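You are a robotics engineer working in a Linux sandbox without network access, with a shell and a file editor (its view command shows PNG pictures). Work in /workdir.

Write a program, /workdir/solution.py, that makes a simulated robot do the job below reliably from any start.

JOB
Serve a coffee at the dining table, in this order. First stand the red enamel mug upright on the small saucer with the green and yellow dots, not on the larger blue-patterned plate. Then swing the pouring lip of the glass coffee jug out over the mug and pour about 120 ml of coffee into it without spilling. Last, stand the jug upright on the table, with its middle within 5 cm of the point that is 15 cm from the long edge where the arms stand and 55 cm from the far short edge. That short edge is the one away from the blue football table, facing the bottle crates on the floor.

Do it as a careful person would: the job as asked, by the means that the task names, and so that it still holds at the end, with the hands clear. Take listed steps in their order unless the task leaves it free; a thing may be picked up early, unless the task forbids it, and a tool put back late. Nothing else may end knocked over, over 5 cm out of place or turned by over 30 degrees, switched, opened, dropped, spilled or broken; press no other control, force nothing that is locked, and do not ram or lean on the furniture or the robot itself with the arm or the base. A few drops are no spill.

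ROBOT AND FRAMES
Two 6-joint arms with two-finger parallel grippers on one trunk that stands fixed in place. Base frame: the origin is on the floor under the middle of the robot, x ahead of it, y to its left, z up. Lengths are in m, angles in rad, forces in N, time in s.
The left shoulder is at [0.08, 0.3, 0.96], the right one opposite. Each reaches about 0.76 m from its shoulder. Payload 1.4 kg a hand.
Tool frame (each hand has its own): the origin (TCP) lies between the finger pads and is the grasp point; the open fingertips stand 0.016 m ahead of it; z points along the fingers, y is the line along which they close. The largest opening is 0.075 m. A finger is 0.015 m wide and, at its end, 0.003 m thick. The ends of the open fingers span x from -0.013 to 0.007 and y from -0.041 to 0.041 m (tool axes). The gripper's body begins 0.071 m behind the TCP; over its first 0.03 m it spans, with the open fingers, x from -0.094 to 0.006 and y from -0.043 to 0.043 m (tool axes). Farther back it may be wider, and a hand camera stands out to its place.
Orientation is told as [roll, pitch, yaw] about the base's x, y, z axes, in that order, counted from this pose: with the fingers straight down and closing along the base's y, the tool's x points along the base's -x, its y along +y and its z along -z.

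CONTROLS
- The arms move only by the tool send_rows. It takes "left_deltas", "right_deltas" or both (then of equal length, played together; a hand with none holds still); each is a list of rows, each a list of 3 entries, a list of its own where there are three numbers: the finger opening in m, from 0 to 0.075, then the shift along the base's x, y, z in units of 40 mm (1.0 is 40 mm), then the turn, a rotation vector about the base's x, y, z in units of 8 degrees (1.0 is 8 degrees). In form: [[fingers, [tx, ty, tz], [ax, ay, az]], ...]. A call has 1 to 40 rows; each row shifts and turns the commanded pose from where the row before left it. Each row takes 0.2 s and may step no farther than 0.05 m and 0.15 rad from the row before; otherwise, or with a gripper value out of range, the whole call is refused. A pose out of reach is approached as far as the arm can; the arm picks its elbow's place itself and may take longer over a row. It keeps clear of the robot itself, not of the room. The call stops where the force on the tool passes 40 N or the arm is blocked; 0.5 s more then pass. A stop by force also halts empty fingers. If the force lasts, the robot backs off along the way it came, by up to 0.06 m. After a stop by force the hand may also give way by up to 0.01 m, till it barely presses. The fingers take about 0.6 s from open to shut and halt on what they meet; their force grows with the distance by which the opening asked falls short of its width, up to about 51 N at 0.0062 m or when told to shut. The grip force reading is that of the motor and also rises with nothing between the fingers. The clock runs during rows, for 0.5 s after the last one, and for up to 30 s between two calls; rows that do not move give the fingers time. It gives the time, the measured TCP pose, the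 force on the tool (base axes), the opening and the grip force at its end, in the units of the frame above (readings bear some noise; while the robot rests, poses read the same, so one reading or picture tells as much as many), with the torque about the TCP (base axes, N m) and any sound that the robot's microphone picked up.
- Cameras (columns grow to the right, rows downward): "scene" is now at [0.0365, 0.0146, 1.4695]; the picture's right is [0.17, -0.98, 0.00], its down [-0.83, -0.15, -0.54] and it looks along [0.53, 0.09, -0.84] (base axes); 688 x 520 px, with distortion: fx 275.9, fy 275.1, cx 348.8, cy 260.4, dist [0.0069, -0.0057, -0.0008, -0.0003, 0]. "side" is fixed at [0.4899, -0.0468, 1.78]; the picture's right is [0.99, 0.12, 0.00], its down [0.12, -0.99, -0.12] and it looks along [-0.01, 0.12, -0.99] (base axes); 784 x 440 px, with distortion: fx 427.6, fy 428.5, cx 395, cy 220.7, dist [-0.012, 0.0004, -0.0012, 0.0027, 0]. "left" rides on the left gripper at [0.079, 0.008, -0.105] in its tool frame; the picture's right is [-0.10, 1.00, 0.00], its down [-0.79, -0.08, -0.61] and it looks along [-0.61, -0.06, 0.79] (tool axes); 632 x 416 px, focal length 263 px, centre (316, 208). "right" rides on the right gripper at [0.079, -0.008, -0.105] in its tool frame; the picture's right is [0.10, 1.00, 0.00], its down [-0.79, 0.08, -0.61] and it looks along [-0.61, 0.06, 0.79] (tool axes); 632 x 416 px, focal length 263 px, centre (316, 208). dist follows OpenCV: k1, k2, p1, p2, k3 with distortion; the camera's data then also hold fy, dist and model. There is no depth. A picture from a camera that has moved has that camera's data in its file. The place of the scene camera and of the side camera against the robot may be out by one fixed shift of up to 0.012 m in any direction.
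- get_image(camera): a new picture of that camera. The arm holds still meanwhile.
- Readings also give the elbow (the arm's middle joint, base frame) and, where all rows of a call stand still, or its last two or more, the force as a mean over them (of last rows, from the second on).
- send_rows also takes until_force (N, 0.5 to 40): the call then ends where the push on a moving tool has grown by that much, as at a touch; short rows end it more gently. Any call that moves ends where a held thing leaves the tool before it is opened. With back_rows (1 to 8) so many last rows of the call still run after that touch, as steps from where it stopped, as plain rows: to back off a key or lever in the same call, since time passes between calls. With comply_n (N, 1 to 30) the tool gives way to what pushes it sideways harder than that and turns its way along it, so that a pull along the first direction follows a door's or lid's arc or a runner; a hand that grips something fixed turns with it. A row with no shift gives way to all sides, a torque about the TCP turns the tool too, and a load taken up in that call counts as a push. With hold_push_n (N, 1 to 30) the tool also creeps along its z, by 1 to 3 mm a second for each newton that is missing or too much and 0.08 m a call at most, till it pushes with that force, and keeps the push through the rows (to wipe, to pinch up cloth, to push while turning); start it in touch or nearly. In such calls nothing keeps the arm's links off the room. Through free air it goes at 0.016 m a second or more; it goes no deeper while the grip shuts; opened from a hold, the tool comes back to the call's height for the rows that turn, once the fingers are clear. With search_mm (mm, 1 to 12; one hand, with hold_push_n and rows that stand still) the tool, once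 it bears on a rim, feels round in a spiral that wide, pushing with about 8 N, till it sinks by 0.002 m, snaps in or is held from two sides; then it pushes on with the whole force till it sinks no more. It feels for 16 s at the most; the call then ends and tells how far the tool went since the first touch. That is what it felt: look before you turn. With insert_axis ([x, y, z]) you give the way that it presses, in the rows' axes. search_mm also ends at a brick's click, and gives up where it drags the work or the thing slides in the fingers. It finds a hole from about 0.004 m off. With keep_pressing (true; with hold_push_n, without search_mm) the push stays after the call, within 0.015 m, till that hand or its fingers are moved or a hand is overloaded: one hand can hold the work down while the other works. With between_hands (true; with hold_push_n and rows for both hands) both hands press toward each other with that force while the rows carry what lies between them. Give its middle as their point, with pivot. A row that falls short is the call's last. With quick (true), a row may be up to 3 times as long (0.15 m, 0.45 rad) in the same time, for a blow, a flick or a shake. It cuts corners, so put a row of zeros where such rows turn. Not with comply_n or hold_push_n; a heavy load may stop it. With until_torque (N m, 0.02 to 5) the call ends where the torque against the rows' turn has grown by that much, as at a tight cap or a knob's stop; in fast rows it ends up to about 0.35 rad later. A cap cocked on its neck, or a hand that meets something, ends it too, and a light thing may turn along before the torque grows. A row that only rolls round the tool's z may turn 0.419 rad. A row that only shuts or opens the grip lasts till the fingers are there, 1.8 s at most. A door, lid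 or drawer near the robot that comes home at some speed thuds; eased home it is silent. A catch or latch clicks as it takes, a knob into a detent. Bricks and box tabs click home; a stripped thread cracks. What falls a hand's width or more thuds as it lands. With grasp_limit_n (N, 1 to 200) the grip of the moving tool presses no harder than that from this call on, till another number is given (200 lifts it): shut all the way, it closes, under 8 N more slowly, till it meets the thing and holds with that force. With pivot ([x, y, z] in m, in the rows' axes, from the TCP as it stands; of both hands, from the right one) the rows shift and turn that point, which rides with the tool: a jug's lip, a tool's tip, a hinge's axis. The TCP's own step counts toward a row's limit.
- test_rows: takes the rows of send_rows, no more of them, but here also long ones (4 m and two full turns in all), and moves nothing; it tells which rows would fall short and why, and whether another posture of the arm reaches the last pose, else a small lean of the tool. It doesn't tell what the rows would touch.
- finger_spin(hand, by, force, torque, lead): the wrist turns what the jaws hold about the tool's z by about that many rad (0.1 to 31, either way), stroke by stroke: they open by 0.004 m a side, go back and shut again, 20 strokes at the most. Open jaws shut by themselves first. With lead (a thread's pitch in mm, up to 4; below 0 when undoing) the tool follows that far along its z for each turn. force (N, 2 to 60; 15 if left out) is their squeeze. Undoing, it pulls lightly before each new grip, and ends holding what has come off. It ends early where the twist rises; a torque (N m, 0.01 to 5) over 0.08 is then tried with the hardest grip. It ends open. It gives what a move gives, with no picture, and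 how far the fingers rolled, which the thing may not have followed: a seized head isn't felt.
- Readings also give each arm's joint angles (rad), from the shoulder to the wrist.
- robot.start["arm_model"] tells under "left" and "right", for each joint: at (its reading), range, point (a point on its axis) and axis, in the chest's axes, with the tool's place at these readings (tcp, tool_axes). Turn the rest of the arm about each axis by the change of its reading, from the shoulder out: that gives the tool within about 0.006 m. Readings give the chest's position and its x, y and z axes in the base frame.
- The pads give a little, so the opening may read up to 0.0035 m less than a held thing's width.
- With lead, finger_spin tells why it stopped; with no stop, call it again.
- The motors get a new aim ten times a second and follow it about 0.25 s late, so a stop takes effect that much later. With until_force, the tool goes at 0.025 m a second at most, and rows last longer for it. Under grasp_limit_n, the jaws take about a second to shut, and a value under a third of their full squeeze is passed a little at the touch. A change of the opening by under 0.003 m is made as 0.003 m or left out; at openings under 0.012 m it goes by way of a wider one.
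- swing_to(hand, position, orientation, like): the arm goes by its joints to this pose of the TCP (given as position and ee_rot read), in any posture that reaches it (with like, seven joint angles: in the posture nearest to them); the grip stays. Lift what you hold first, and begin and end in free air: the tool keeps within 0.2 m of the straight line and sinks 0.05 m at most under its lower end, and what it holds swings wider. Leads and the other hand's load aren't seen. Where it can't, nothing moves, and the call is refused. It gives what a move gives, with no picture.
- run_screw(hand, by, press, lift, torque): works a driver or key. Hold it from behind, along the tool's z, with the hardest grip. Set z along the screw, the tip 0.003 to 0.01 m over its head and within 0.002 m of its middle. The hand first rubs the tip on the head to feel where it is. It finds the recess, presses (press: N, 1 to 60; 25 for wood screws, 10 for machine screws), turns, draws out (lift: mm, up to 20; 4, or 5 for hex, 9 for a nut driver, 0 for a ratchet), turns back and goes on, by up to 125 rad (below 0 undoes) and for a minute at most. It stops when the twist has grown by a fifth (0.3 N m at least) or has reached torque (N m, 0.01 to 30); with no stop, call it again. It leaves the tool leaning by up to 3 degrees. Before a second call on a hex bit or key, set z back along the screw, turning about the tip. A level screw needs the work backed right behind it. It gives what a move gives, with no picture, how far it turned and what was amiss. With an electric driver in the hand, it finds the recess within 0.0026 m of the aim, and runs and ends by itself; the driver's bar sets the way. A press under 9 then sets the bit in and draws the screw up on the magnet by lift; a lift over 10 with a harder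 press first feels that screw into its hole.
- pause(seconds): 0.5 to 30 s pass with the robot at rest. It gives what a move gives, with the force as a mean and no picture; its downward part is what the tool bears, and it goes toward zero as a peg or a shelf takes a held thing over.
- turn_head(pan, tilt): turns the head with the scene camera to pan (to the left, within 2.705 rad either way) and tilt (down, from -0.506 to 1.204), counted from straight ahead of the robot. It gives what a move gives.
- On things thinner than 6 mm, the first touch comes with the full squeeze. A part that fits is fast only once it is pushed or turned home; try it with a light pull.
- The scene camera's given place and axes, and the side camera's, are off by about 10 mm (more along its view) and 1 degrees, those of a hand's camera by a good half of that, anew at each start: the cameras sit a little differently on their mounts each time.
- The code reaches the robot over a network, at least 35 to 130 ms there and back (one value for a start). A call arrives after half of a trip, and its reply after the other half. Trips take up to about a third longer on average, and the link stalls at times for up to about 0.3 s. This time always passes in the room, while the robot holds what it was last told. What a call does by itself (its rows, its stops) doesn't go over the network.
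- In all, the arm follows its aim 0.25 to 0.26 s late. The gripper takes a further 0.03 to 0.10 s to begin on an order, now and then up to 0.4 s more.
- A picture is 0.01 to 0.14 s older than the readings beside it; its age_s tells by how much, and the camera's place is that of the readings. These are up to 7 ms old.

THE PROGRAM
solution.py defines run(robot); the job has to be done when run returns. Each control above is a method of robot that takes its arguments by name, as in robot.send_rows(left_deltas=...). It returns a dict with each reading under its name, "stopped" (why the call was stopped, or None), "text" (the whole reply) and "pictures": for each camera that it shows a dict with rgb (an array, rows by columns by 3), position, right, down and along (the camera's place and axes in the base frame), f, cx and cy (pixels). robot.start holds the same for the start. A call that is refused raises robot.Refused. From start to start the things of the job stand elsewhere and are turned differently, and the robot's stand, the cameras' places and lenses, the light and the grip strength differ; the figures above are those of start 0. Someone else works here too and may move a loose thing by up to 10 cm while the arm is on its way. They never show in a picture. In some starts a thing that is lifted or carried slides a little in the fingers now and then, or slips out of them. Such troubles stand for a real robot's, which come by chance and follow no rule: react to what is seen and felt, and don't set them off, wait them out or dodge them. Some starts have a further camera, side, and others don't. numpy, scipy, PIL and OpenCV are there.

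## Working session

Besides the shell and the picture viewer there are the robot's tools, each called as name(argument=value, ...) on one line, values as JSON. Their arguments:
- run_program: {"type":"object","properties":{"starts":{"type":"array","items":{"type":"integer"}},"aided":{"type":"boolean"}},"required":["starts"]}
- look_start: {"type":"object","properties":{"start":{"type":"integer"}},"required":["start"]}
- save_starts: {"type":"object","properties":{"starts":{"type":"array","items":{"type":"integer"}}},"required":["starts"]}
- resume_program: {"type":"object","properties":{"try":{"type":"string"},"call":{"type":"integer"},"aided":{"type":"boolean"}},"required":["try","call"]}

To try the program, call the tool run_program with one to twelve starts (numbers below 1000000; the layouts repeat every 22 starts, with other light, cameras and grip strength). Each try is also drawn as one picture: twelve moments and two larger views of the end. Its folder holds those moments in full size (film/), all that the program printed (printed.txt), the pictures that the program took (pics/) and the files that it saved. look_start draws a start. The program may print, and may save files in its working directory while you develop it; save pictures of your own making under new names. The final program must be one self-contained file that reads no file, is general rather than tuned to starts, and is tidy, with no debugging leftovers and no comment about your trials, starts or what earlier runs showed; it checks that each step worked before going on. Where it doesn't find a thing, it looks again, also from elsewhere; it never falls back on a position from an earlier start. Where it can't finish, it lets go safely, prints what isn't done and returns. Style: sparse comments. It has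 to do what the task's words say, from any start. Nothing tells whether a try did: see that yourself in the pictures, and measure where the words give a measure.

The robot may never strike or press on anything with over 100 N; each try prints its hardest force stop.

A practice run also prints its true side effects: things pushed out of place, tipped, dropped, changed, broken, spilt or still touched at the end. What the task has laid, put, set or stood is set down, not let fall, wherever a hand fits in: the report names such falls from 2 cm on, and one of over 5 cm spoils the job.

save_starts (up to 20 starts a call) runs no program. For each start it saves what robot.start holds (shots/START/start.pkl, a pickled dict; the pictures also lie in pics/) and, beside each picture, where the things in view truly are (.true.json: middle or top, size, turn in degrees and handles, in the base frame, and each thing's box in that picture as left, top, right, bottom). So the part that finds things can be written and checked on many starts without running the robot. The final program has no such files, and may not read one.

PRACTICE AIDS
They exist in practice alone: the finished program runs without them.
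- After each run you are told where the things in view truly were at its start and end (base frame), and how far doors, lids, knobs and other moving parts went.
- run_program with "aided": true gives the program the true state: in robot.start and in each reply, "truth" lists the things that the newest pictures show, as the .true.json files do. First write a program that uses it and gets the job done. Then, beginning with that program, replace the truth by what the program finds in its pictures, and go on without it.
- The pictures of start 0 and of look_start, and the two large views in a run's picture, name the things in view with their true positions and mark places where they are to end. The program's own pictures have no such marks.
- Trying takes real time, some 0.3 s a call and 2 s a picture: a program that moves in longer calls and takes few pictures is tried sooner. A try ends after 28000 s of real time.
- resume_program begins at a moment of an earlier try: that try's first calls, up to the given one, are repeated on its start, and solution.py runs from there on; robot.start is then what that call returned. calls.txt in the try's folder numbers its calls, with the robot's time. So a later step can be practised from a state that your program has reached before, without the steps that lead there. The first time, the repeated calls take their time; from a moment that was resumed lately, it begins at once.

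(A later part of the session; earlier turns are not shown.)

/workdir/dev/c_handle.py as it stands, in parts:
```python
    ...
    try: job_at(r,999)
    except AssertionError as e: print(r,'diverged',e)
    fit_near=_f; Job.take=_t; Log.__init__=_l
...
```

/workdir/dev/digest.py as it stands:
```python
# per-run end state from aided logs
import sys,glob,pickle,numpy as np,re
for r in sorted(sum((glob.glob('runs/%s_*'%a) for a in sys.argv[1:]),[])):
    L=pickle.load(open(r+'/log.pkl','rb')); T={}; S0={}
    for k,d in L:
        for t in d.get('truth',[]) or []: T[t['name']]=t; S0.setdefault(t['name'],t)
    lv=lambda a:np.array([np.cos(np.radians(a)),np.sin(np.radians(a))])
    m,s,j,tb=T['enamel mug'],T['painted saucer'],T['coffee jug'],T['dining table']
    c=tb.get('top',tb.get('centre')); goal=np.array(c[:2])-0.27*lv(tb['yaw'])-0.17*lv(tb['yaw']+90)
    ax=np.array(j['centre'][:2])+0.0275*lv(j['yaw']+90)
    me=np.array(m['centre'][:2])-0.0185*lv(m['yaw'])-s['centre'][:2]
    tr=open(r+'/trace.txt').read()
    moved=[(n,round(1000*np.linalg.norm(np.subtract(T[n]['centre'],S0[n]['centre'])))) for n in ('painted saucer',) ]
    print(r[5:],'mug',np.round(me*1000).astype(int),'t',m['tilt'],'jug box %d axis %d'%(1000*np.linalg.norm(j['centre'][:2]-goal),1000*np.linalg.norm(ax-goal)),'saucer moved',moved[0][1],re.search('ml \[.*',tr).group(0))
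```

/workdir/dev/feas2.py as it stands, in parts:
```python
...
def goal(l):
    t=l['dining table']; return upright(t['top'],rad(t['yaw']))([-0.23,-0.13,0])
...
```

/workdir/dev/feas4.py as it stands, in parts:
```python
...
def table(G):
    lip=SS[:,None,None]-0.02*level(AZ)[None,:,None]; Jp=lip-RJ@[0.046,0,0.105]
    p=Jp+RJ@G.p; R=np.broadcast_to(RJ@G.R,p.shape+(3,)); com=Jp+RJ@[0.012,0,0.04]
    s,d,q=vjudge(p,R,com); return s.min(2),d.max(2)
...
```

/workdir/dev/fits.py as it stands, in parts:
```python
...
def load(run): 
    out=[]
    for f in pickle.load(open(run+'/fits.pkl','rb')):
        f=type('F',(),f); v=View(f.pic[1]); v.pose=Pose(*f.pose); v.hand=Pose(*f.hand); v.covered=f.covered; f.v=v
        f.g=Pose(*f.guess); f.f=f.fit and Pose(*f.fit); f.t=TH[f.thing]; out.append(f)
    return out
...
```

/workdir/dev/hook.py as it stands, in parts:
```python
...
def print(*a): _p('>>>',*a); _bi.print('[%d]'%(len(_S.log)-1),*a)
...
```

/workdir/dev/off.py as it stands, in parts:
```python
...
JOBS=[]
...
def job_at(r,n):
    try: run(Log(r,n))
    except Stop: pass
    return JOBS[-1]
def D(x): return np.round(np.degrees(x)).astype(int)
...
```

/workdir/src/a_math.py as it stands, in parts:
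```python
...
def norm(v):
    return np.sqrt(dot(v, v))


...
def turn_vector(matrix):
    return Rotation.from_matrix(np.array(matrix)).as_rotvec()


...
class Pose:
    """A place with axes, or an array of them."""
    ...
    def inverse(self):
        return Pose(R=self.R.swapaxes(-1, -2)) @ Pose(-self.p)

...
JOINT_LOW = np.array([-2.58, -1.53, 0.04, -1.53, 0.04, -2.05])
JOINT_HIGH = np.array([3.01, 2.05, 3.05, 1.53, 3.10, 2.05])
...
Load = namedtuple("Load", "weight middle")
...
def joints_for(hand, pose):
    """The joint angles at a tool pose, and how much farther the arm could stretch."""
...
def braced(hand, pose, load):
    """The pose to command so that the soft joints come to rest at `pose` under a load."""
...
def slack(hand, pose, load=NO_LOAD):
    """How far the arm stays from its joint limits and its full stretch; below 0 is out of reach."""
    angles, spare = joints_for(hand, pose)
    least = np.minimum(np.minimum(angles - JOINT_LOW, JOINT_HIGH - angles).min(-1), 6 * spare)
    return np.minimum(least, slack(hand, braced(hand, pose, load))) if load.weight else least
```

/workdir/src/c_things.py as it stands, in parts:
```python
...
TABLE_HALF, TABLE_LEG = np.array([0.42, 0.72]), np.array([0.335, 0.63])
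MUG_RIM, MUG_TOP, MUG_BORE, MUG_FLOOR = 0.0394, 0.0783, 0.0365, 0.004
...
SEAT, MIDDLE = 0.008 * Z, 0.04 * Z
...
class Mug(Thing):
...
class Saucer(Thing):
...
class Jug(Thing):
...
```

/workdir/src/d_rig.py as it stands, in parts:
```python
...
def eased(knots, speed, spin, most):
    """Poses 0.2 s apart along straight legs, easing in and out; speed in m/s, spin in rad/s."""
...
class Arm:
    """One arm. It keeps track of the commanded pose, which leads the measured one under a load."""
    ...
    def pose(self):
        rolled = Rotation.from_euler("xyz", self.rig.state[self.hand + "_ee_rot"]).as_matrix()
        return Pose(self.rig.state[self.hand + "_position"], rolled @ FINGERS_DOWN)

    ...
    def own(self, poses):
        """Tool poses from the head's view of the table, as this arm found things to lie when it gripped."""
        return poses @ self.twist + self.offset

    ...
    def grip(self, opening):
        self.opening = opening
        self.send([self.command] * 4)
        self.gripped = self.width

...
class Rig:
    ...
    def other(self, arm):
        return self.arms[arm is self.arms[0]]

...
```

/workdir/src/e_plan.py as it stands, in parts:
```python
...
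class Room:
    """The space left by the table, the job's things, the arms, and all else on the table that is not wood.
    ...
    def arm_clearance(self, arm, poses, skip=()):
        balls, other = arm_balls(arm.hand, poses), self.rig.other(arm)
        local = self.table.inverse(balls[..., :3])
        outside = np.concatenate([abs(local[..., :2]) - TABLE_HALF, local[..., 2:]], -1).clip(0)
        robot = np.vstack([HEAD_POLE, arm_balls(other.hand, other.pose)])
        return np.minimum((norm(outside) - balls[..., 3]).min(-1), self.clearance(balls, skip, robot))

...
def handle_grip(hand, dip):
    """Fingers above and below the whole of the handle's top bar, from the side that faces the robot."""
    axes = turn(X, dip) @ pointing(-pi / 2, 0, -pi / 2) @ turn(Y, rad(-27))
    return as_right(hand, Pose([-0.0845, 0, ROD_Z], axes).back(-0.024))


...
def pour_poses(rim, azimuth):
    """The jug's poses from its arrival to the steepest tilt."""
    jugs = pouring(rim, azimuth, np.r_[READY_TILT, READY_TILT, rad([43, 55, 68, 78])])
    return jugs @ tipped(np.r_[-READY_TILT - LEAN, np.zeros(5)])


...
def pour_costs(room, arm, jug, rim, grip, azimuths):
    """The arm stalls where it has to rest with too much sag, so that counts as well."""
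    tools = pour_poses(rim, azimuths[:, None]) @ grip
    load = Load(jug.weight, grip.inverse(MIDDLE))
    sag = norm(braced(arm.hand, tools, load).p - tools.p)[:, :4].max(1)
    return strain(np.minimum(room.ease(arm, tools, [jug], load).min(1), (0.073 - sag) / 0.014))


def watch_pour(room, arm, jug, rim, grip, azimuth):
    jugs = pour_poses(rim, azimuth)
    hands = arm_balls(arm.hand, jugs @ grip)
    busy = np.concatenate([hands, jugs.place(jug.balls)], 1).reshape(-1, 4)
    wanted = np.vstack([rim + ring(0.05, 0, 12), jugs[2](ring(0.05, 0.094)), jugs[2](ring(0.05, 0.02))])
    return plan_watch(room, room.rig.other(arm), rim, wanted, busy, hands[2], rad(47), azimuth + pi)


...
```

```bash
cd /workdir && sed -i "s/'ml \\\\\[/r'ml \\\\[/" dev/digest.py; python dev/digest.py 065 2>/dev/null; grep -v "  see\|  ml" runs/065_start67/trace.txt | cut -c1-210 | sed -n 8,100p; grep  "lip\|dose\|  ml" runs/065_start75/trace.txt | cut -c1-200
```

```text
065_start64 mug [-7 -2] t 0 jug box 9 axis 18 saucer moved 0 ml [0, 76] 119
065_start65 mug [-2 -3] t 0 jug box 10 axis 17 saucer moved 0 ml [0, 58] 125
065_start66 mug [-2 -6] t 0 jug box 20 axis 7 saucer moved 0 ml [0, 72] 120
065_start67 mug [-5 -5] t 0 jug box 26 axis 4 saucer moved 0 ml [0, 64, 65, 68] 113
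065_start68 mug [-1 -6] t 0 jug box 12 axis 17 saucer moved 0 ml [0, 64] 129
065_start69 mug [-4 -4] t 0 jug box 7 axis 20 saucer moved 0 ml [0, 70] 123
065_start70 mug [-2 -3] t 0 jug box 25 axis 11 saucer moved 0 ml [0, 85] 127
065_start71 mug [-2 -6] t 0 jug box 27 axis 25 saucer moved 0 ml [0, 47] 124
065_start72 mug [-8 -6] t 0 jug box 12 axis 14 saucer moved 0 ml [0, 66] 125
065_start73 mug [-6 -7] t 0 jug box 22 axis 5 saucer moved 0 ml [0, 64] 117
065_start74 mug [-6 -8] t 0 jug box 14 axis 16 saucer moved 0 ml [0, 81] 122
065_start75 mug [-7 -8] t 0 jug box 18 axis 9 saucer moved 0 ml [0, 92, 111] 134
[39 57s] !! [('left ', 'row 5 (row 5: joint 4 at its end (1 is at the shoulder); short by 0.008 m and 0.0 rad)')]
[42 67s] survey mug(0.546 0.094 0.768 y9 t0) saucer(0.533 0.095 0.760 y0 t0) jug(0.547 -0.084 0.760 y90 t0) goal [ 0.61  -0.205] depth 42.8
[42 67s] plan right cost 4.1 az 63 dip 0
[42 67s] shift jug right cost 7.7 dip 48 head 15 -> (0.607 -0.044 0.760 y130 t0) True
[56 89s] took jug right w 0.0071 off [-2 -2  4] [-1. -0. -0.] offset [ 8 -6  8]
[59 99s] carried right w 0.0357 err [ 1  1 -7] [-0.  0. -0.] gap 7 F [5.2, 2.5, 0.4]
[61 104s] survey mug(0.546 0.094 0.768 y12 t0) saucer(0.534 0.096 0.760 y0 t0) jug(0.593 -0.038 0.760 y126 t0) goal [ 0.61  -0.205] depth 43.3
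[61 104s] plan right cost 4.1 az 63 dip 0
[73 124s] took jug right w 0.0152 off [ 5  2 -1] [-1. -0. -1.] offset [15 -7 10]
[74 131s] carried right w 0.015 err [ 1 -1 13] [ 1. -1.  0.] gap 46 F [-2.3, -5.1, -4.1]
[77 139s]   lip q0.43 [ 15  15 117] tilt 28.2 guess 24.2 true [ 28   3 106] tilt 30
[79 144s]   lip q0.40 [  3 -18  63] tilt 45.9 guess 45.3 true [  8 -17  62] tilt 47
[81 146s]   lip q0.53 [ -4 -14  59] tilt 47.0 guess 46.9 true [ -1 -12  58] tilt 48
[83 148s]   lip q0.52 [-2 -9 68] tilt 45.3 guess 46.5 true [ 2 -7 69] tilt 47
[83 148s] dose 75 had 0.0 onset 57.3 rest 47.2 felt 41.8 seen 45.3 true 47 w 0.015 gap 48
[85 154s]   lip q0.49 [-5 -2 71] tilt 44.6 guess 45.4 true [ 1 -1 71] tilt 47
[87 156s]   lip q0.51 [ -6 -10  61] tilt 49.9 guess 48.5 true [-2 -7 63] tilt 51
[87 156s] dose 58.0 had 63.6 onset 64.5 rest 52.5 felt 45.8 seen 49.9 true 51 w 0.015 gap 42
[88 159s] !! [('right', 'row 3 (row 3: joint 6 at its end (1 is at the shoulder); short by 0.005 m and 0.07 rad)')]
[94 180s] carried right w 0.0359 err [  1   8 -23] [-1. -1.  1.] gap 25 F [3.0, 0.2, -2.9]
[94 180s] >>> the right arm fell short with its load
[96 187s] survey mug(0.546 0.094 0.768 y-174 t0) saucer(0.533 0.095 0.760 y0 t0) jug(0.598 -0.042 0.760 y129 t0) goal [ 0.61  -0.205] depth 36.3
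[96 187s] plan right cost 4.1 az 63 dip 0
[109 208s] took jug right w 0.0154 off [4 4 0] [-1.  0. -2.] offset [16 -6 10]
[110 215s] carried right w 0.0152 err [ 0  4 -3] [-0. -1.  1.] gap 59 F [-1.9, -3.8, -2.7]
[113 223s]   lip q0.43 [ 16  17 100] tilt 29.8 guess 25.5 true [23  9 92] tilt 31
[115 228s]   lip q0.43 [ -5 -15  53] tilt 52.4 guess 53.4 true [ -1 -21  44] tilt 55
[117 230s]   lip q0.43 [ -3 -13  59] tilt 51.4 guess 51.8 true [  1 -15  54] tilt 54
[117 230s] dose 57.0 had 65.3 onset 64.5 rest 53.1 felt 48.6 seen 51.4 true 54 w 0.0152 gap 60
[118 232s] !! [('right', 'row 3 (row 3: joint 6 at its end (1 is at the shoulder); short by 0.01 m and 0.122 rad)')]
[124 255s] carried right w 0.0361 err [ -1   5 -22] [-1. -0.  0.] gap 22 F [3.4, -0.4, -4.1]
[124 255s] >>> the right arm fell short with its load
[126 261s] survey mug(0.547 0.094 0.768 y12 t0) saucer(0.541 0.098 0.760 y0 t0) jug(0.603 -0.047 0.760 y135 t0) goal [ 0.61  -0.205] depth 35.9
[126 261s] plan right cost 4.2 az 63 dip 0
[126 261s] shift jug right cost 8.0 dip 41 head 76 -> (0.677 -0.206 0.760 y51 t0) False
[141 284s] took jug right w 0.0087 off [  1 -11  -2] [-0.  0. -1.] offset [19 -9  8]
[144 295s] carried right w 0.0357 err [  3  -2 -23] [-1.  1.  1.] gap 23 F [7.7, 2.2, -0.1]
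[146 300s] survey mug(0.547 0.094 0.768 y12 t0) saucer(0.541 0.098 0.760 y0 t0) jug(0.700 -0.196 0.760 y54 t0) goal [ 0.61  -0.205] depth 33.4
[146 300s] plan right cost 4.2 az 63 dip 0
[160 322s] took jug right w 0.0154 off [1 4 0] [-1. -2. -2.] offset [ -1 -16  11]
[160 322s] >>> the jug cannot be carried with this grip
[162 326s] !! [('right', 'row 6 (row 6: joint 4 at its end (1 is at the shoulder); short by 0.013 m and 0.0 rad)')]
[164 333s] survey mug(0.547 0.094 0.768 y12 t0) saucer(0.542 0.099 0.760 y12 t0) jug(0.638 -0.329 0.760 y60 t0) goal [ 0.61  -0.205] depth 40.2
[164 333s] plan right cost 4.2 az 63 dip 0
[164 333s] shift jug right cost 10.1 dip 48 head 45 -> (0.662 -0.169 0.760 y44 t0) False
[177 353s] took jug right w 0.0071 off [ 3 -4  0] [-0.  1. -1.] offset [ 11 -20   6]
[180 364s] carried right w 0.0361 err [1 3 1] [-1.  1. -1.] gap 3 F [6.5, 3.2, -0.3]
[182 368s] survey mug(0.547 0.094 0.768 y9 t0) saucer(0.542 0.099 0.760 y12 t0) jug(0.652 -0.180 0.760 y33 t0) goal [ 0.61  -0.205] depth 33.0
[182 368s] plan right cost 4.2 az 63 dip 0
[182 368s] shift jug right cost 7.6 dip 41 head 24 -> (0.712 -0.180 0.760 y30 t0) True
[198 392s] took jug right w 0.0076 off [ 6 -6  0] [-1.  0.  0.] offset [  8 -11  10]
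[201 401s] carried right w 0.0363 err [-1  3 -1] [-1.  1. -1.] gap 3 F [7.3, 2.0, -0.3]
[203 406s] survey mug(0.547 0.094 0.768 y9 t0) saucer(0.542 0.099 0.760 y12 t0) jug(0.699 -0.177 0.760 y21 t0) goal [ 0.61  -0.205] depth 33.6
[203 406s] plan right cost 4.2 az 63 dip 0
[215 426s] took jug right w 0.015 off [ 4  3 -1] [-2. -2. -0.] offset [-13  -9   8]
[216 434s] carried right w 0.015 err [ 2  1 14] [ 1. -1. -1.] gap 39 F [0.0, -1.6, -6.1]
[219 442s]   lip q0.40 [ -4   8 134] tilt 25.1 guess 23.2 true [  4  -3 127] tilt 25
[221 448s]   lip q0.39 [ -3 -14  68] tilt 49.3 guess 50.7 true [  1 -17  62] tilt 50
[223 450s]   lip q0.43 [  0 -13  58] tilt 50.2 guess 51.0 true [  4 -17  52] tilt 52
[225 452s]   lip q0.42 [ -3 -13  53] tilt 50.3 guess 50.3 true [ -2 -11  52] tilt 52
[225 452s] dose 54.0 had 67.8 onset 64.5 rest 52.9 felt 50.6 seen 50.3 true 52 w 0.015 gap 25
[232 479s] carried right w 0.0359 err [-1 -1  1] [-1.  0. -0.] gap 2 F [3.3, 2.4, -3.2]
[234 486s] survey mug(0.547 0.093 0.768 y9 t0) saucer(0.542 0.098 0.760 y9 t0) jug(0.679 -0.118 0.760 y30 t0) goal [ 0.61  -0.205] depth 29.4
[234 486s] shift jug right cost 0.8 dip 41 head 31 -> (0.622 -0.198 0.760 y30 t0) True
[249 509s] took jug right w 0.0071 off [ 7 -4  1] [ 0.  1. -1.] offset [ 10 -11  11]
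[252 518s] carried right w 0.0357 err [0 4 5] [-0.  1. -1.] gap 6 F [4.0, 0.4, -0.2]
[254 522s] survey mug(0.547 0.094 0.768 y-174 t0) saucer(0.542 0.098 0.760 y9 t0) jug(0.602 -0.193 0.760 y21 t0) goal [ 0.61  -0.205] depth 30.1
[254 522s] shift jug right cost 0.2 dip 48 head 36 -> (0.623 -0.200 0.760 y21 t0) True
[270 546s] took jug right w 0.0071 off [0 2 1] [ 0. -0. -2.] offset [ 19 -22   2]
[273 555s] carried right w 0.0359 err [1 4 2] [-1.  0. -1.] gap 4 F [5.4, 0.9, -1.1]
[275 560s] survey mug(0.547 0.093 0.768 y-174 t0) saucer(0.542 0.098 0.760 y9 t0) jug(0.619 -0.203 0.760 y24 t0) goal [ 0.61  -0.205] depth 29.9
[275 560s] >>> END cpu 82 ml [0, 64, 65, 68] 113
[97 183s]   ml 0.0
[97 183s]   lip q0.53 [ -3  11 130] tilt 22.7 guess 24.7 true [  1   7 126] tilt 25
[99 188s]   ml 0.0
[99 188s]   lip q0.62 [-5  3 82] tilt 40.3 guess 39.7 true [-2  4 79] tilt 41
[101 190s]   ml 0.0
[101 190s]   lip q0.65 [-5  2 78] tilt 41.7 guess 41.4 true [-1  4 74] tilt 42
[103 192s]   ml 0.0
[103 192s]   lip q0.63 [-4  1 75] tilt 41.6 guess 41.5 true [-1  4 72] tilt 42
[103 192s] dose 75 had 0.0 onset 55.7 rest 43.5 felt 42.6 seen 41.6 true 42 w 0.0142 gap 35
[105 198s]   ml 95.4
[105 198s]   lip q0.60 [-1  2 68] tilt 41.9 guess 42.8 true [ 1  5 62] tilt 43
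[107 200s]   ml 92.1
[107 200s]   lip q0.56 [-5 11 60] tilt 48.2 guess 48.3 true [-2 13 55] tilt 50
[107 200s] dose 30.0 had 92.1 onset 62.8 rest 50.8 felt 50.2 seen 48.2 true 50 w 0.0142 gap 39
[109 205s]   ml 111.3
[109 205s]   lip q0.56 [-4 10 59] tilt 49.0 guess 48.9 true [-1 11 55] tilt 50
[109 205s] dose 11.0 had 111.3 onset 65.7 rest 50.8 felt 50.9 seen 49.0 true 50 w 0.0142 gap 38
[111 210s]   ml 133.9
```

```bash
cd /workdir && cat > dev/t_j6.py <<'EOF'
exec(open('dev/off.py').read())
run_=sys.argv[1]; n=int(sys.argv[2])
_s=Arm.send
def send(a,cmds):
    if JOBS[-1].rig.robot._i>=n-1:
        for c in cmds: print('  cmd',joints_for(a.hand,c)[0],'%.3f'%joints_for(a.hand,c)[1])
    return _s(a,cmds)
Arm.send=send
_pp=plan_pour
def plan_pour(room,jug,rim):
    p=_pp(room,jug,rim); tools=pour_poses(rim,p.azimuth)@p.grip; load=Load(jug.weight,p.grip.inverse(MIDDLE))
    print('plan',D(p.azimuth),rim); print(joints_for(p.arm.hand,braced(p.arm.hand,tools,load))[0]); return p
j=job_at(run_,n)
L=pickle.load(open(run_+'/log.pkl','rb'))
for i in range(n-12,n+1):
    k,d=L[i]
    if k!='pic':
        a=j.rig.arms[1]; j.rig.state.update(d); print(i,d['right_joint angles'],joints_for('right',a.pose)[0],[d[x] for x in d if 'reach' in x])
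print(JOINT_LOW,JOINT_HIGH, j.rig.arms[1].offset, D(turn_vector(j.rig.arms[1].twist.R)))
print([ (x['range']) for x in L[0][1]['arm_model']['right']['joints']] if 'joints' in L[0][1]['arm_model']['right'] else L[0][1]['arm_model']['right'])
EOF
python dev/t_j6.py runs/065_start67 88
```

```text
plan 63 [0.546 0.094 0.846]
[[ 0.844  0.605  1.951 -1.392  2.408 -1.451]
 [ 0.848  0.464  1.842 -0.642  2.458 -1.728]
 [ 0.862  0.554  1.675 -0.309  2.52  -1.841]
 [ 0.873  0.63   1.479 -0.008  2.57  -1.903]
 [ 0.887  0.764  1.174  0.376  2.629 -1.956]
 [ 0.897  0.937  0.808  0.74   2.674 -1.985]]
plan 63 [0.546 0.094 0.846]
[[ 0.843  0.605  1.951 -1.392  2.408 -1.451]
 [ 0.848  0.464  1.841 -0.642  2.458 -1.729]
 [ 0.862  0.554  1.674 -0.309  2.52  -1.841]
 [ 0.873  0.631  1.479 -0.008  2.57  -1.904]
 [ 0.886  0.764  1.173  0.375  2.629 -1.956]
 [ 0.896  0.937  0.808  0.74   2.674 -1.985]]
  cmd [ 0.887  0.575  1.619 -0.201  2.615 -2.051] 0.118
  cmd [ 0.892  0.615  1.512 -0.039  2.64  -2.083] 0.101
  cmd [ 0.898  0.665  1.385  0.136  2.667 -2.112] 0.082
  cmd [ 0.899  0.683  1.344  0.189  2.674 -2.12 ] 0.077
  cmd [ 0.901  0.701  1.3    0.243  2.682 -2.127] 0.071
  cmd [ 0.903  0.721  1.253  0.3    2.69  -2.134] 0.065
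  cmd [ 0.895  0.643  1.44   0.063  2.656 -2.1  ] 0.090
  cmd [ 0.888  0.586  1.589 -0.154  2.622 -2.061] 0.113
  cmd [ 0.881  0.547  1.712 -0.357  2.591 -2.016] 0.133
  cmd [ 0.881  0.547  1.712 -0.357  2.591 -2.016] 0.133
  cmd [ 0.881  0.547  1.712 -0.357  2.591 -2.016] 0.133
  cmd [ 0.881  0.547  1.712 -0.357  2.591 -2.016] 0.133
  cmd [ 0.881  0.547  1.712 -0.357  2.591 -2.016] 0.133
  cmd [ 0.881  0.547  1.712 -0.357  2.591 -2.016] 0.133
  cmd [ 0.881  0.547  1.712 -0.357  2.591 -2.016] 0.133
  cmd [ 0.881  0.547  1.712 -0.357  2.591 -2.016] 0.133
  cmd [ 0.888  0.572  1.577 -0.136  2.624 -2.042] 0.111
  cmd [ 0.881  0.547  1.712 -0.357  2.591 -2.016] 0.133
  cmd [ 0.881  0.547  1.712 -0.357  2.591 -2.016] 0.133
  cmd [ 0.881  0.541  1.707 -0.347  2.591 -2.016] 0.133
  cmd [ 0.881  0.53   1.698 -0.327  2.591 -2.016] 0.131
  cmd [ 0.881  0.514  1.684 -0.297  2.591 -2.016] 0.129
  cmd [ 0.879  0.51   1.701 -0.357  2.579 -1.996] 0.132
  cmd [ 0.877  0.51   1.724 -0.436  2.566 -1.971] 0.136
  cmd [ 0.874  0.512  1.745 -0.514  2.553 -1.945] 0.139
  cmd [ 0.871  0.516  1.763 -0.591  2.541 -1.919] 0.143
  cmd [ 0.869  0.521  1.78  -0.667  2.53  -1.892] 0.146
  cmd [ 0.867  0.528  1.794 -0.741  2.52  -1.864] 0.148
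  cmd [ 0.864  0.537  1.807 -0.814  2.51  -1.836] 0.150
  cmd [ 0.862  0.546  1.817 -0.886  2.502 -1.807] 0.152
  cmd [ 0.86   0.557  1.825 -0.956  2.494 -1.778] 0.154
  cmd [ 0.858  0.57   1.831 -1.024  2.487 -1.748] 0.155
  cmd [ 0.856  0.583  1.836 -1.091  2.481 -1.719] 0.156
  cmd [ 0.854  0.597  1.838 -1.156  2.476 -1.688] 0.156
  cmd [ 0.852  0.613  1.838 -1.219  2.472 -1.658] 0.156
  cmd [ 0.85   0.629  1.837 -1.281  2.469 -1.628] 0.156
  cmd [ 0.848  0.641  1.834 -1.326  2.468 -1.605] 0.155
  cmd [ 0.848  0.65   1.832 -1.355  2.467 -1.59 ] 0.155
  cmd [ 0.847  0.654  1.831 -1.37   2.466 -1.582] 0.155
  cmd [ 0.847  0.654  1.831 -1.37   2.466 -1.582] 0.155
76 [0.845, 0.593, 0.0, 1.815, -0.627, 2.482, -1.869] [ 0.844  0.592  1.817 -0.63   2.48  -1.871] []
78 [0.857, 0.572, 0.0, 1.819, -0.415, 2.513, -1.984] [ 0.857  0.573  1.818 -0.413  2.514 -1.984] []
80 [0.876, 0.574, 0.0, 1.817, -0.394, 2.531, -1.983] [ 0.876  0.574  1.815 -0.392  2.53  -1.982] []
82 [0.881, 0.574, 0.0, 1.785, -0.374, 2.536, -1.983] [ 0.881  0.573  1.789 -0.378  2.534 -1.985] []
84 [0.89, 0.583, 0.0, 1.759, -0.351, 2.553, -1.977] [ 0.89   0.583  1.761 -0.353  2.552 -1.978] []
86 [0.885, 0.585, 0.0, 1.747, -0.295, 2.552, -2.004] [ 0.885  0.584  1.748 -0.296  2.551 -2.004] []
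88 [0.895, 0.665, 0.0, 1.454, 0.152, 2.595, -2.04] [ 0.895  0.666  1.454  0.151  2.596 -2.042] ['row 3 (row 3: joint 6 at its end (1 is at the shoulder); short by 0.005 m and 0.07 rad)']
[-2.58 -1.53  0.04 -1.53  0.04 -2.05] [3.01 2.05 3.05 1.53 3.1  2.05] [ 0.015 -0.007  0.01 ] [ 2  3 -5]
{'at': [0.00489, 0.46635, 0.0, 1.62874, 1.04266, 1.57603, -0.00628], 'range': [[-2.58309, 3.01942], [-1.53589, 2.05949], [0.0, 0.0], [0.03491, 3.05433], [-1.53589, 1.53589], [0.03491, 3.10669], [-2.05949, 2.05949]], 'point': [[0.06, -0.3, -0.0409], [0.08, -0.2999, 0.0], [0.08, -0.2999, 0.0], [0.1987, -0.2993, 0.2358], [0.4408, -0.2981, 0.1651], [0.4806, -0.2979, 0.0913], [0.4413, -0.2983, 0.0558]], 'axis': [[0.0, 0.0, 1.0], [-0.0049, 1.0, 0.0], [0.0, 0.0, 0.0], [-0.0049, 1.0, 0.0], [-0.0049, 1.0, 0.0], [-1.0, -0.0049, -0.0039], [0.0039, -0.0052, -1.0]], 'slides': [False, False, False, False, False, False, False], 'tcp': [0.3978, -0.2995, -0.0753], 'tool_axes': [[-0.9999, -0.0112, -0.0039], [-0.0112, 0.9999, -0.0052], [0.0039, -0.0052, -1.0]]}
```

```bash
cd /workdir && python - <<'EOF'
import pickle
L=pickle.load(open('runs/065_start67/log.pkl','rb'))
for i in range(158,165):
    k,d=L[i]; T={t['name']:t for t in d.get('truth',[]) or []}; m=T.get('coffee jug',{})
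    print(i,k,d.get('right_position'),d.get('right_ee_rot'),d.get('right_joint angles'),d.get('right_width'),m.get('centre'),m.get('yaw'),m.get('tilt'))
EOF
grep -h "!!" runs/06[0-5]*/trace.txt | grep -v "left the tool" | cut -c1-150
```

```text
158 pic None None None None [0.694, -0.232, 0.812] -35.0 0
159 send_rows [0.6667, -0.2766, 0.868] [-1.642, 0.016, 1.372] [0.216, 1.155, 0.0, 1.693, -1.356, 1.983, -1.618] 0.0154 [0.693, -0.232, 0.814] -35.0 1
160 pic None None None None [0.693, -0.232, 0.814] -35.0 1
161 send_rows [0.6661, -0.2787, 0.8691] [-1.646, 0.026, 1.365] [0.213, 1.155, 0.0, 1.693, -1.361, 1.988, -1.63] 0.0363 [0.695, -0.233, 0.812] -36.0 0
162 send_rows [0.6054, -0.2521, 0.8461] [-1.607, 0.052, 1.356] [0.311, 1.126, 0.0, 1.934, -1.532, 2.094, -1.644] 0.0363 [0.69, -0.233, 0.812] -42.0 0
163 send_rows [0.2096, -0.471, 0.9813] [-0.021, -0.11, -0.848] [-0.838, -0.105, 0.0, 1.906, 1.23, 1.592, 0.009] 0.075 [0.633, -0.365, 0.812] -31.0 0
164 pic None None None None [0.633, -0.365, 0.812] -31.0 0
[59 92s] !! [('right', 'row 6 (row 6: joint 4 at its end (1 is at the shoulder); short by 0.013 m and 0.0 rad)')]
[97 171s] !! [('right', 'row 24 (row 24: joint 4 at its end (1 is at the shoulder); short by 0.017 m and 0.017 rad)')]
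[32 45s] !! [('left ', 'row 6 (row 6: joint 6 at its end (1 is at the shoulder); short by 0.013 m and 0.017 rad)')]
[52 88s] !! [('right', 'row 15 (row 15: the arm would meet the other arm; short by 0.016 m and 0.052 rad)')]
[57 99s] !! [('right', "row 4 (row 4: the arm can't take that pose from this posture; short by 0.009 m and 0.0 rad)")]
[39 57s] !! [('left ', 'row 5 (row 5: joint 4 at its end (1 is at the shoulder); short by 0.008 m and 0.0 rad)')]
[88 159s] !! [('right', 'row 3 (row 3: joint 6 at its end (1 is at the shoulder); short by 0.005 m and 0.07 rad)')]
[118 232s] !! [('right', 'row 3 (row 3: joint 6 at its end (1 is at the shoulder); short by 0.01 m and 0.122 rad)')]
[162 326s] !! [('right', 'row 6 (row 6: joint 4 at its end (1 is at the shoulder); short by 0.013 m and 0.0 rad)')]
[35 49s] !! [('left ', 'row 6 (row 6: the arm would meet the other arm; short by 0.006 m and 0.0 rad)')]
[54 89s] !! [('right', "row 1 (row 1: the arm can't take that pose from this posture; short by 0.0 m and 0.052 rad)")]
```

```bash
cd /workdir && cat > dev/t_j6b.py <<'EOF'
exec(open('dev/off.py').read())
j=job_at('runs/065_start67',74)
arm=j.rig.arms[1]; rim=j.mug.pose(MUG_TOP*Z); room=j.room
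tw,of=arm.twist,arm.offset
for dip in (0,8,16):
  grip=handle_grip('right',rad(dip)); load=Load(8.2,grip.inverse(MIDDLE))
  for az in range(48,80,3):
    arm.twist,arm.offset=Pose(),0*Z
    tools=pour_poses(rim,rad(az))@grip; b=braced('right',tools,load); q,sp=joints_for('right',b)
    c0=pour_costs(room,arm,j.jug,rim,grip,rad(np.array([az])))[0]; w=watch_pour(room,arm,j.jug,rim,grip,rad(az))[1]
    arm.twist,arm.offset=tw,of
    q2=joints_for('right',braced('right',arm.own(tools),load))[0]
    print(dip,az,'j4 %.2f j6 %.2f spare %.3f sag %.3f'%(q[0,3],q[-1,5],sp.min(),norm(b.p-tools.p)[:4].max()),'cost %.1f watch %.1f'%(c0,w),'own j4 %.2f j6 %.2f'%(q2[0,3],q2[-1,5]),'cost %.1f'%pour_costs(room,arm,j.jug,rim,grip,rad(np.array([az])))[0])
EOF
python dev/t_j6b.py; grep -h "plan " runs/06[1-5]*/trace.txt | awk '{print $4,$6,$8,$10}' | sort | uniq -c | sort -k2,2 -k3,3n | awk '{printf "%s %s az%s d%s; ",$2,$3,$4,$5}'
```

```text
0 48 j4 -1.43 j6 -1.40 spare -0.051 sag 0.048 cost 122.0 watch 1.6 own j4 -1.44 j6 -1.55 cost 122.0
0 51 j4 -1.41 j6 -1.53 spare -0.035 sag 0.048 cost 122.0 watch 1.6 own j4 -1.41 j6 -1.69 cost 115.2
0 54 j4 -1.40 j6 -1.65 spare -0.019 sag 0.051 cost 85.8 watch 1.6 own j4 -1.39 j6 -1.82 cost 76.4
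0 57 j4 -1.39 j6 -1.77 spare -0.004 sag 0.054 cost 63.2 watch 1.7 own j4 -1.37 j6 -1.95 cost 8.3
0 60 j4 -1.39 j6 -1.88 spare 0.008 sag 0.057 cost 3.8 watch 1.4 own j4 -1.37 j6 -2.06 cost 60.3
0 63 j4 -1.39 j6 -1.99 spare 0.021 sag 0.061 cost 2.8 watch 1.3 own j4 -1.36 j6 -2.16 cost 83.6
0 66 j4 -1.39 j6 -2.08 spare 0.032 sag 0.064 cost 63.6 watch 1.2 own j4 -1.36 j6 -2.25 cost 122.0
0 69 j4 -1.40 j6 -2.17 spare 0.043 sag 0.068 cost 85.2 watch 1.1 own j4 -1.36 j6 -2.33 cost 122.0
0 72 j4 -1.40 j6 -2.24 spare 0.053 sag 0.071 cost 118.2 watch 1.1 own j4 -1.37 j6 -2.40 cost 122.0
0 75 j4 -1.40 j6 -2.31 spare 0.061 sag 0.075 cost 122.0 watch 1.1 own j4 -1.37 j6 -2.47 cost 122.0
0 78 j4 -1.40 j6 -2.38 spare 0.069 sag 0.078 cost 122.0 watch 1.1 own j4 -1.37 j6 -2.53 cost 122.0
8 48 j4 -0.99 j6 -1.11 spare -0.089 sag 0.048 cost 122.0 watch 1.9 own j4 -0.96 j6 -1.22 cost 122.0
8 51 j4 -1.02 j6 -1.23 spare -0.074 sag 0.051 cost 122.0 watch 1.7 own j4 -0.99 j6 -1.35 cost 122.0
8 54 j4 -1.05 j6 -1.35 spare -0.060 sag 0.054 cost 122.0 watch 1.7 own j4 -1.01 j6 -1.49 cost 122.0
8 57 j4 -1.08 j6 -1.47 spare -0.045 sag 0.057 cost 122.0 watch 1.7 own j4 -1.03 j6 -1.62 cost 122.0
8 60 j4 -1.10 j6 -1.59 spare -0.030 sag 0.061 cost 111.1 watch 1.7 own j4 -1.05 j6 -1.75 cost 100.5
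8 63 j4 -1.12 j6 -1.71 spare -0.015 sag 0.065 cost 78.0 watch 1.7 own j4 -1.07 j6 -1.87 cost 70.5
8 66 j4 -1.13 j6 -1.82 spare -0.002 sag 0.068 cost 60.4 watch 1.7 own j4 -1.09 j6 -1.99 cost 6.7
8 69 j4 -1.15 j6 -1.92 spare 0.010 sag 0.072 cost 7.0 watch 1.6 own j4 -1.10 j6 -2.09 cost 65.2
8 72 j4 -1.16 j6 -2.01 spare 0.021 sag 0.075 cost 64.4 watch 1.4 own j4 -1.11 j6 -2.18 cost 91.0
8 75 j4 -1.16 j6 -2.10 spare 0.032 sag 0.079 cost 75.0 watch 1.2 own j4 -1.12 j6 -2.27 cost 122.0
8 78 j4 -1.17 j6 -2.18 spare 0.041 sag 0.082 cost 91.5 watch 1.3 own j4 -1.13 j6 -2.34 cost 122.0
16 48 j4 -0.60 j6 -0.88 spare -0.120 sag 0.052 cost 122.0 watch 3.1 own j4 -0.52 j6 -0.97 cost 122.0
16 51 j4 -0.67 j6 -0.98 spare -0.108 sag 0.055 cost 122.0 watch 2.5 own j4 -0.60 j6 -1.07 cost 122.0
16 54 j4 -0.73 j6 -1.08 spare -0.095 sag 0.058 cost 122.0 watch 2.2 own j4 -0.66 j6 -1.18 cost 122.0
16 57 j4 -0.78 j6 -1.19 spare -0.082 sag 0.061 cost 122.0 watch 2.0 own j4 -0.71 j6 -1.31 cost 122.0
16 60 j4 -0.82 j6 -1.30 spare -0.069 sag 0.065 cost 122.0 watch 1.8 own j4 -0.75 j6 -1.43 cost 122.0
16 63 j4 -0.85 j6 -1.42 spare -0.055 sag 0.069 cost 122.0 watch 1.7 own j4 -0.79 j6 -1.56 cost 122.0
16 66 j4 -0.88 j6 -1.53 spare -0.041 sag 0.072 cost 122.0 watch 1.7 own j4 -0.82 j6 -1.68 cost 122.0
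16 69 j4 -0.90 j6 -1.65 spare -0.027 sag 0.076 cost 102.6 watch 1.9 own j4 -0.84 j6 -1.80 cost 93.2
16 72 j4 -0.92 j6 -1.75 spare -0.013 sag 0.079 cost 77.6 watch 1.9 own j4 -0.86 j6 -1.92 cost 77.6
16 75 j4 -0.93 j6 -1.86 spare -0.001 sag 0.082 cost 92.4 watch 2.2 own j4 -0.88 j6 -2.02 cost 92.4
16 78 j4 -0.94 j6 -1.95 spare 0.010 sag 0.085 cost 109.4 watch 1.8 own j4 -0.89 j6 -2.11 cost 109.4
left 6.0 az-48 d7; left 7.2 az-54 d7; left 7.3 az-54 d7; left 7.9 az-51 d7; left 8.9 az-51 d7; left 9.4 az-54 d7; left 11.8 az-45 d7; right 0.8 az72 d7; right 1.1 az66 d7; right 1.4 az63 d7; right 1.4 az66 d7; right 1.5 az63 d7; right 1.5 az66 d7; right 1.8 az63 d7; right 1.9 az57 d7; right 1.9 az63 d7; right 2.0 az60 d7; right 2.0 az51 d7; right 2.2 az60 d0; right 2.2 az60 d7; right 2.3 az57 d14; right 2.3 az60 d0; right 2.3 az51 d7; right 2.3 az60 d7; right 2.4 az60 d7; right 2.6 az60 d0; right 2.7 az60 d0; right 2.8 az57 d0; right 2.8 az57 d7; right 2.8 az60 d0; right 2.9 az57 d7; right 3.0 az63 d7; right 3.1 az57 d7; right 3.3 az63 d7; right 3.4 az57 d0; right 3.5 az54 d7; right 3.5 az60 d0; right 3.6 az54 d7; right 3.6 az57 d0; right 3.7 az57 d0; right 3.8 az54 d7; right 3.9 az54 d7; right 4.1 az63 d0; right 4.2 az63 d0; right 5.8 az51 d7; 
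```

```bash
cd /workdir && cat > dev/c_ways.py <<'EOF'
# collect all free_way problems from logged runs
exec(open('dev/off.py').read())
import copy,os
builtins.print_=print
_fw=free_way; OUT=[]
def free_way(room,arm,goal):
    r=_fw(room,arm,goal); o=room.rig.other(arm)
    OUT.append(dict(run=RUN,call=room.rig.robot._i,hand=arm.hand,aim=(arm.aim.p,np.array(arm.aim.R)),goal=(goal.p,np.array(goal.R)),other=(o.pose.p,np.array(o.pose.R)),opening=arm.opening,
      things=[(t.pose.p,np.array(t.pose.R)) for t in room.things],table=(room.table.p,np.array(room.table.R)),solid=np.packbits(room.solid)))
    return r
print=lambda *a:0
for RUN in sorted(glob.glob('runs/%s_*'%sys.argv[1])):
    try: job_at(RUN,10000)
    except Exception as e: print_(RUN,'diverged',repr(e))
pickle.dump(OUT,open('/tmp/ways_%s.pkl'%sys.argv[1],'wb')); print_(len(OUT))
EOF
(python dev/c_ways.py 064 & python dev/c_ways.py 065; wait)
```

```text
runs/064_start61 diverged AssertionError((93, 'send_rows', 'get_image'))
142
148
```

```bash
cd /workdir && cat > dev/t_ways.py <<'EOF'
exec(open('dev/off.py').read())
from types import SimpleNamespace as NS
def cases():
    for f in sorted(glob.glob('/tmp/ways_*.pkl')):
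        for c in pickle.load(open(f,'rb')):
            room=Room.__new__(Room); room.table=Pose(*c['table']); room.corner=np.r_[-TABLE_HALF-0.1,0]
            room.things=[Mug(),Saucer(),Jug()]
            for t,p in zip(room.things,c['things']): t.pose=Pose(*p)
            solid=np.unpackbits(c['solid'])[:105*165*30].reshape(105,165,30)>0
            room.distances=0.01*distance_transform_edt(~np.logical_and.accumulate(solid,2))
            other=NS(hand='left' if c['hand']=='right' else 'right',pose=Pose(*c['other']))
            room.rig=NS(other=lambda a,o=other:o)
            yield c,room,NS(hand=c['hand'],aim=Pose(*c['aim'])),Pose(*c['goal'])
def judge(room,arm,goal,way):
    path=eased([arm.aim,*way],0.05,0.2,400); P=Pose(np.array([p.p for p in path]),np.array([p.R for p in path]))
    clear=room.arm_clearance(arm,P); return clear
if __name__=='__main__':
    n=0; t=0
    for c,room,arm,goal in cases():
        t0=time.time(); way=free_way(room,arm,goal); t+=time.time()-t0; n+=1
        cl=judge(room,arm,goal,way); P=Pose(np.array([p.p for p in way]),np.array([p.R for p in way]))
        if cl.min()<min(cl[0],cl[-1],0.03)-0.006 or cl.min()<0.005: print(c['run'][5:],c['call'],c['hand'],'clear start %.0f min %.0f at %.2f end %.0f'%(1e3*cl[0],1e3*cl.min(),cl.argmin()/len(cl),1e3*cl[-1]),'slack %.2f'%slack(arm.hand,P).min(),arm.aim.p,goal.p)
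    print(n,t/n)
EOF
python dev/t_ways.py
```

```text
064_start52 39 left clear start 3 min 3 at 0.00 end 161 slack 0.22 [ 0.525 -0.035  0.913] [0.21 0.47 0.97]
064_start53 45 left clear start -3 min -3 at 0.00 end 161 slack 0.34 [0.518 0.133 0.903] [0.21 0.47 0.97]
064_start54 44 left clear start 2 min 2 at 0.00 end 161 slack 0.34 [0.518 0.123 0.905] [0.21 0.47 0.97]
064_start54 99 right clear start 5 min 5 at 0.00 end 161 slack 0.28 [ 0.616 -0.415  0.844] [ 0.21 -0.47  0.97]
064_start55 57 right clear start -20 min -20 at 0.00 end 161 slack 0.01 [ 0.561 -0.116  0.889] [ 0.21 -0.47  0.97]
064_start56 44 left clear start 2 min 2 at 0.00 end 161 slack 0.34 [0.549 0.101 0.925] [0.21 0.47 0.97]
064_start59 38 left clear start -3 min -3 at 0.00 end 161 slack 0.34 [0.498 0.036 0.915] [0.21 0.47 0.97]
064_start60 39 left clear start 3 min 3 at 0.00 end 161 slack 0.34 [ 0.509 -0.01   0.911] [0.21 0.47 0.97]
064_start60 81 right clear start 4 min 4 at 0.00 end 161 slack 0.25 [ 0.66  -0.246  0.914] [ 0.21 -0.47  0.97]
064_start60 139 right clear start 4 min 4 at 0.00 end 161 slack 0.34 [ 0.557 -0.401  0.86 ] [ 0.21 -0.47  0.97]
064_start61 37 left clear start -4 min -4 at 0.00 end 161 slack 0.34 [0.523 0.012 0.904] [0.21 0.47 0.97]
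064_start62 39 left clear start -9 min -9 at 0.00 end 161 slack 0.34 [ 0.478 -0.018  0.913] [0.21 0.47 0.97]
064_start63 36 left clear start 1 min 1 at 0.00 end 161 slack 0.24 [ 0.461 -0.111  0.904] [0.21 0.47 0.97]
065_start64 40 left clear start -5 min -5 at 0.00 end 161 slack 0.20 [ 0.437 -0.136  0.911] [0.21 0.47 0.97]
065_start65 37 left clear start 3 min 3 at 0.00 end 161 slack 0.34 [0.503 0.007 0.917] [0.21 0.47 0.97]
065_start66 39 left clear start 1 min 1 at 0.00 end 88 slack 0.34 [ 0.467 -0.015  0.912] [0.21 0.47 0.97]
065_start67 39 left clear start -30 min -30 at 0.00 end 161 slack 0.00 [0.523 0.11  0.898] [0.21 0.47 0.97]
065_start67 162 right clear start -0 min -3 at 0.02 end 161 slack 0.14 [ 0.605 -0.252  0.846] [ 0.21 -0.47  0.97]
065_start70 43 left clear start 1 min 1 at 0.00 end 161 slack 0.34 [0.48  0.176 0.913] [0.21 0.47 0.97]
065_start71 35 left clear start 4 min 4 at 0.00 end 161 slack 0.10 [0.504 0.097 0.912] [0.21 0.47 0.97]
065_start71 91 left clear start -9 min -12 at 0.02 end 161 slack 0.34 [ 0.547 -0.123  0.855] [0.21 0.47 0.97]
065_start72 109 right clear start -9 min -9 at 0.00 end 161 slack 0.34 [ 0.556 -0.368  0.858] [ 0.21 -0.47  0.97]
065_start73 50 left clear start -14 min -14 at 0.00 end 161 slack 0.34 [0.508 0.005 0.91 ] [0.21 0.47 0.97]
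065_start74 39 left clear start 4 min 4 at 0.00 end 161 slack 0.21 [ 0.509 -0.05   0.91 ] [0.21 0.47 0.97]
065_start75 37 left clear start -13 min -13 at 0.00 end 161 slack 0.34 [0.52  0.124 0.915] [0.21 0.47 0.97]
290 0.05582560424146981
```

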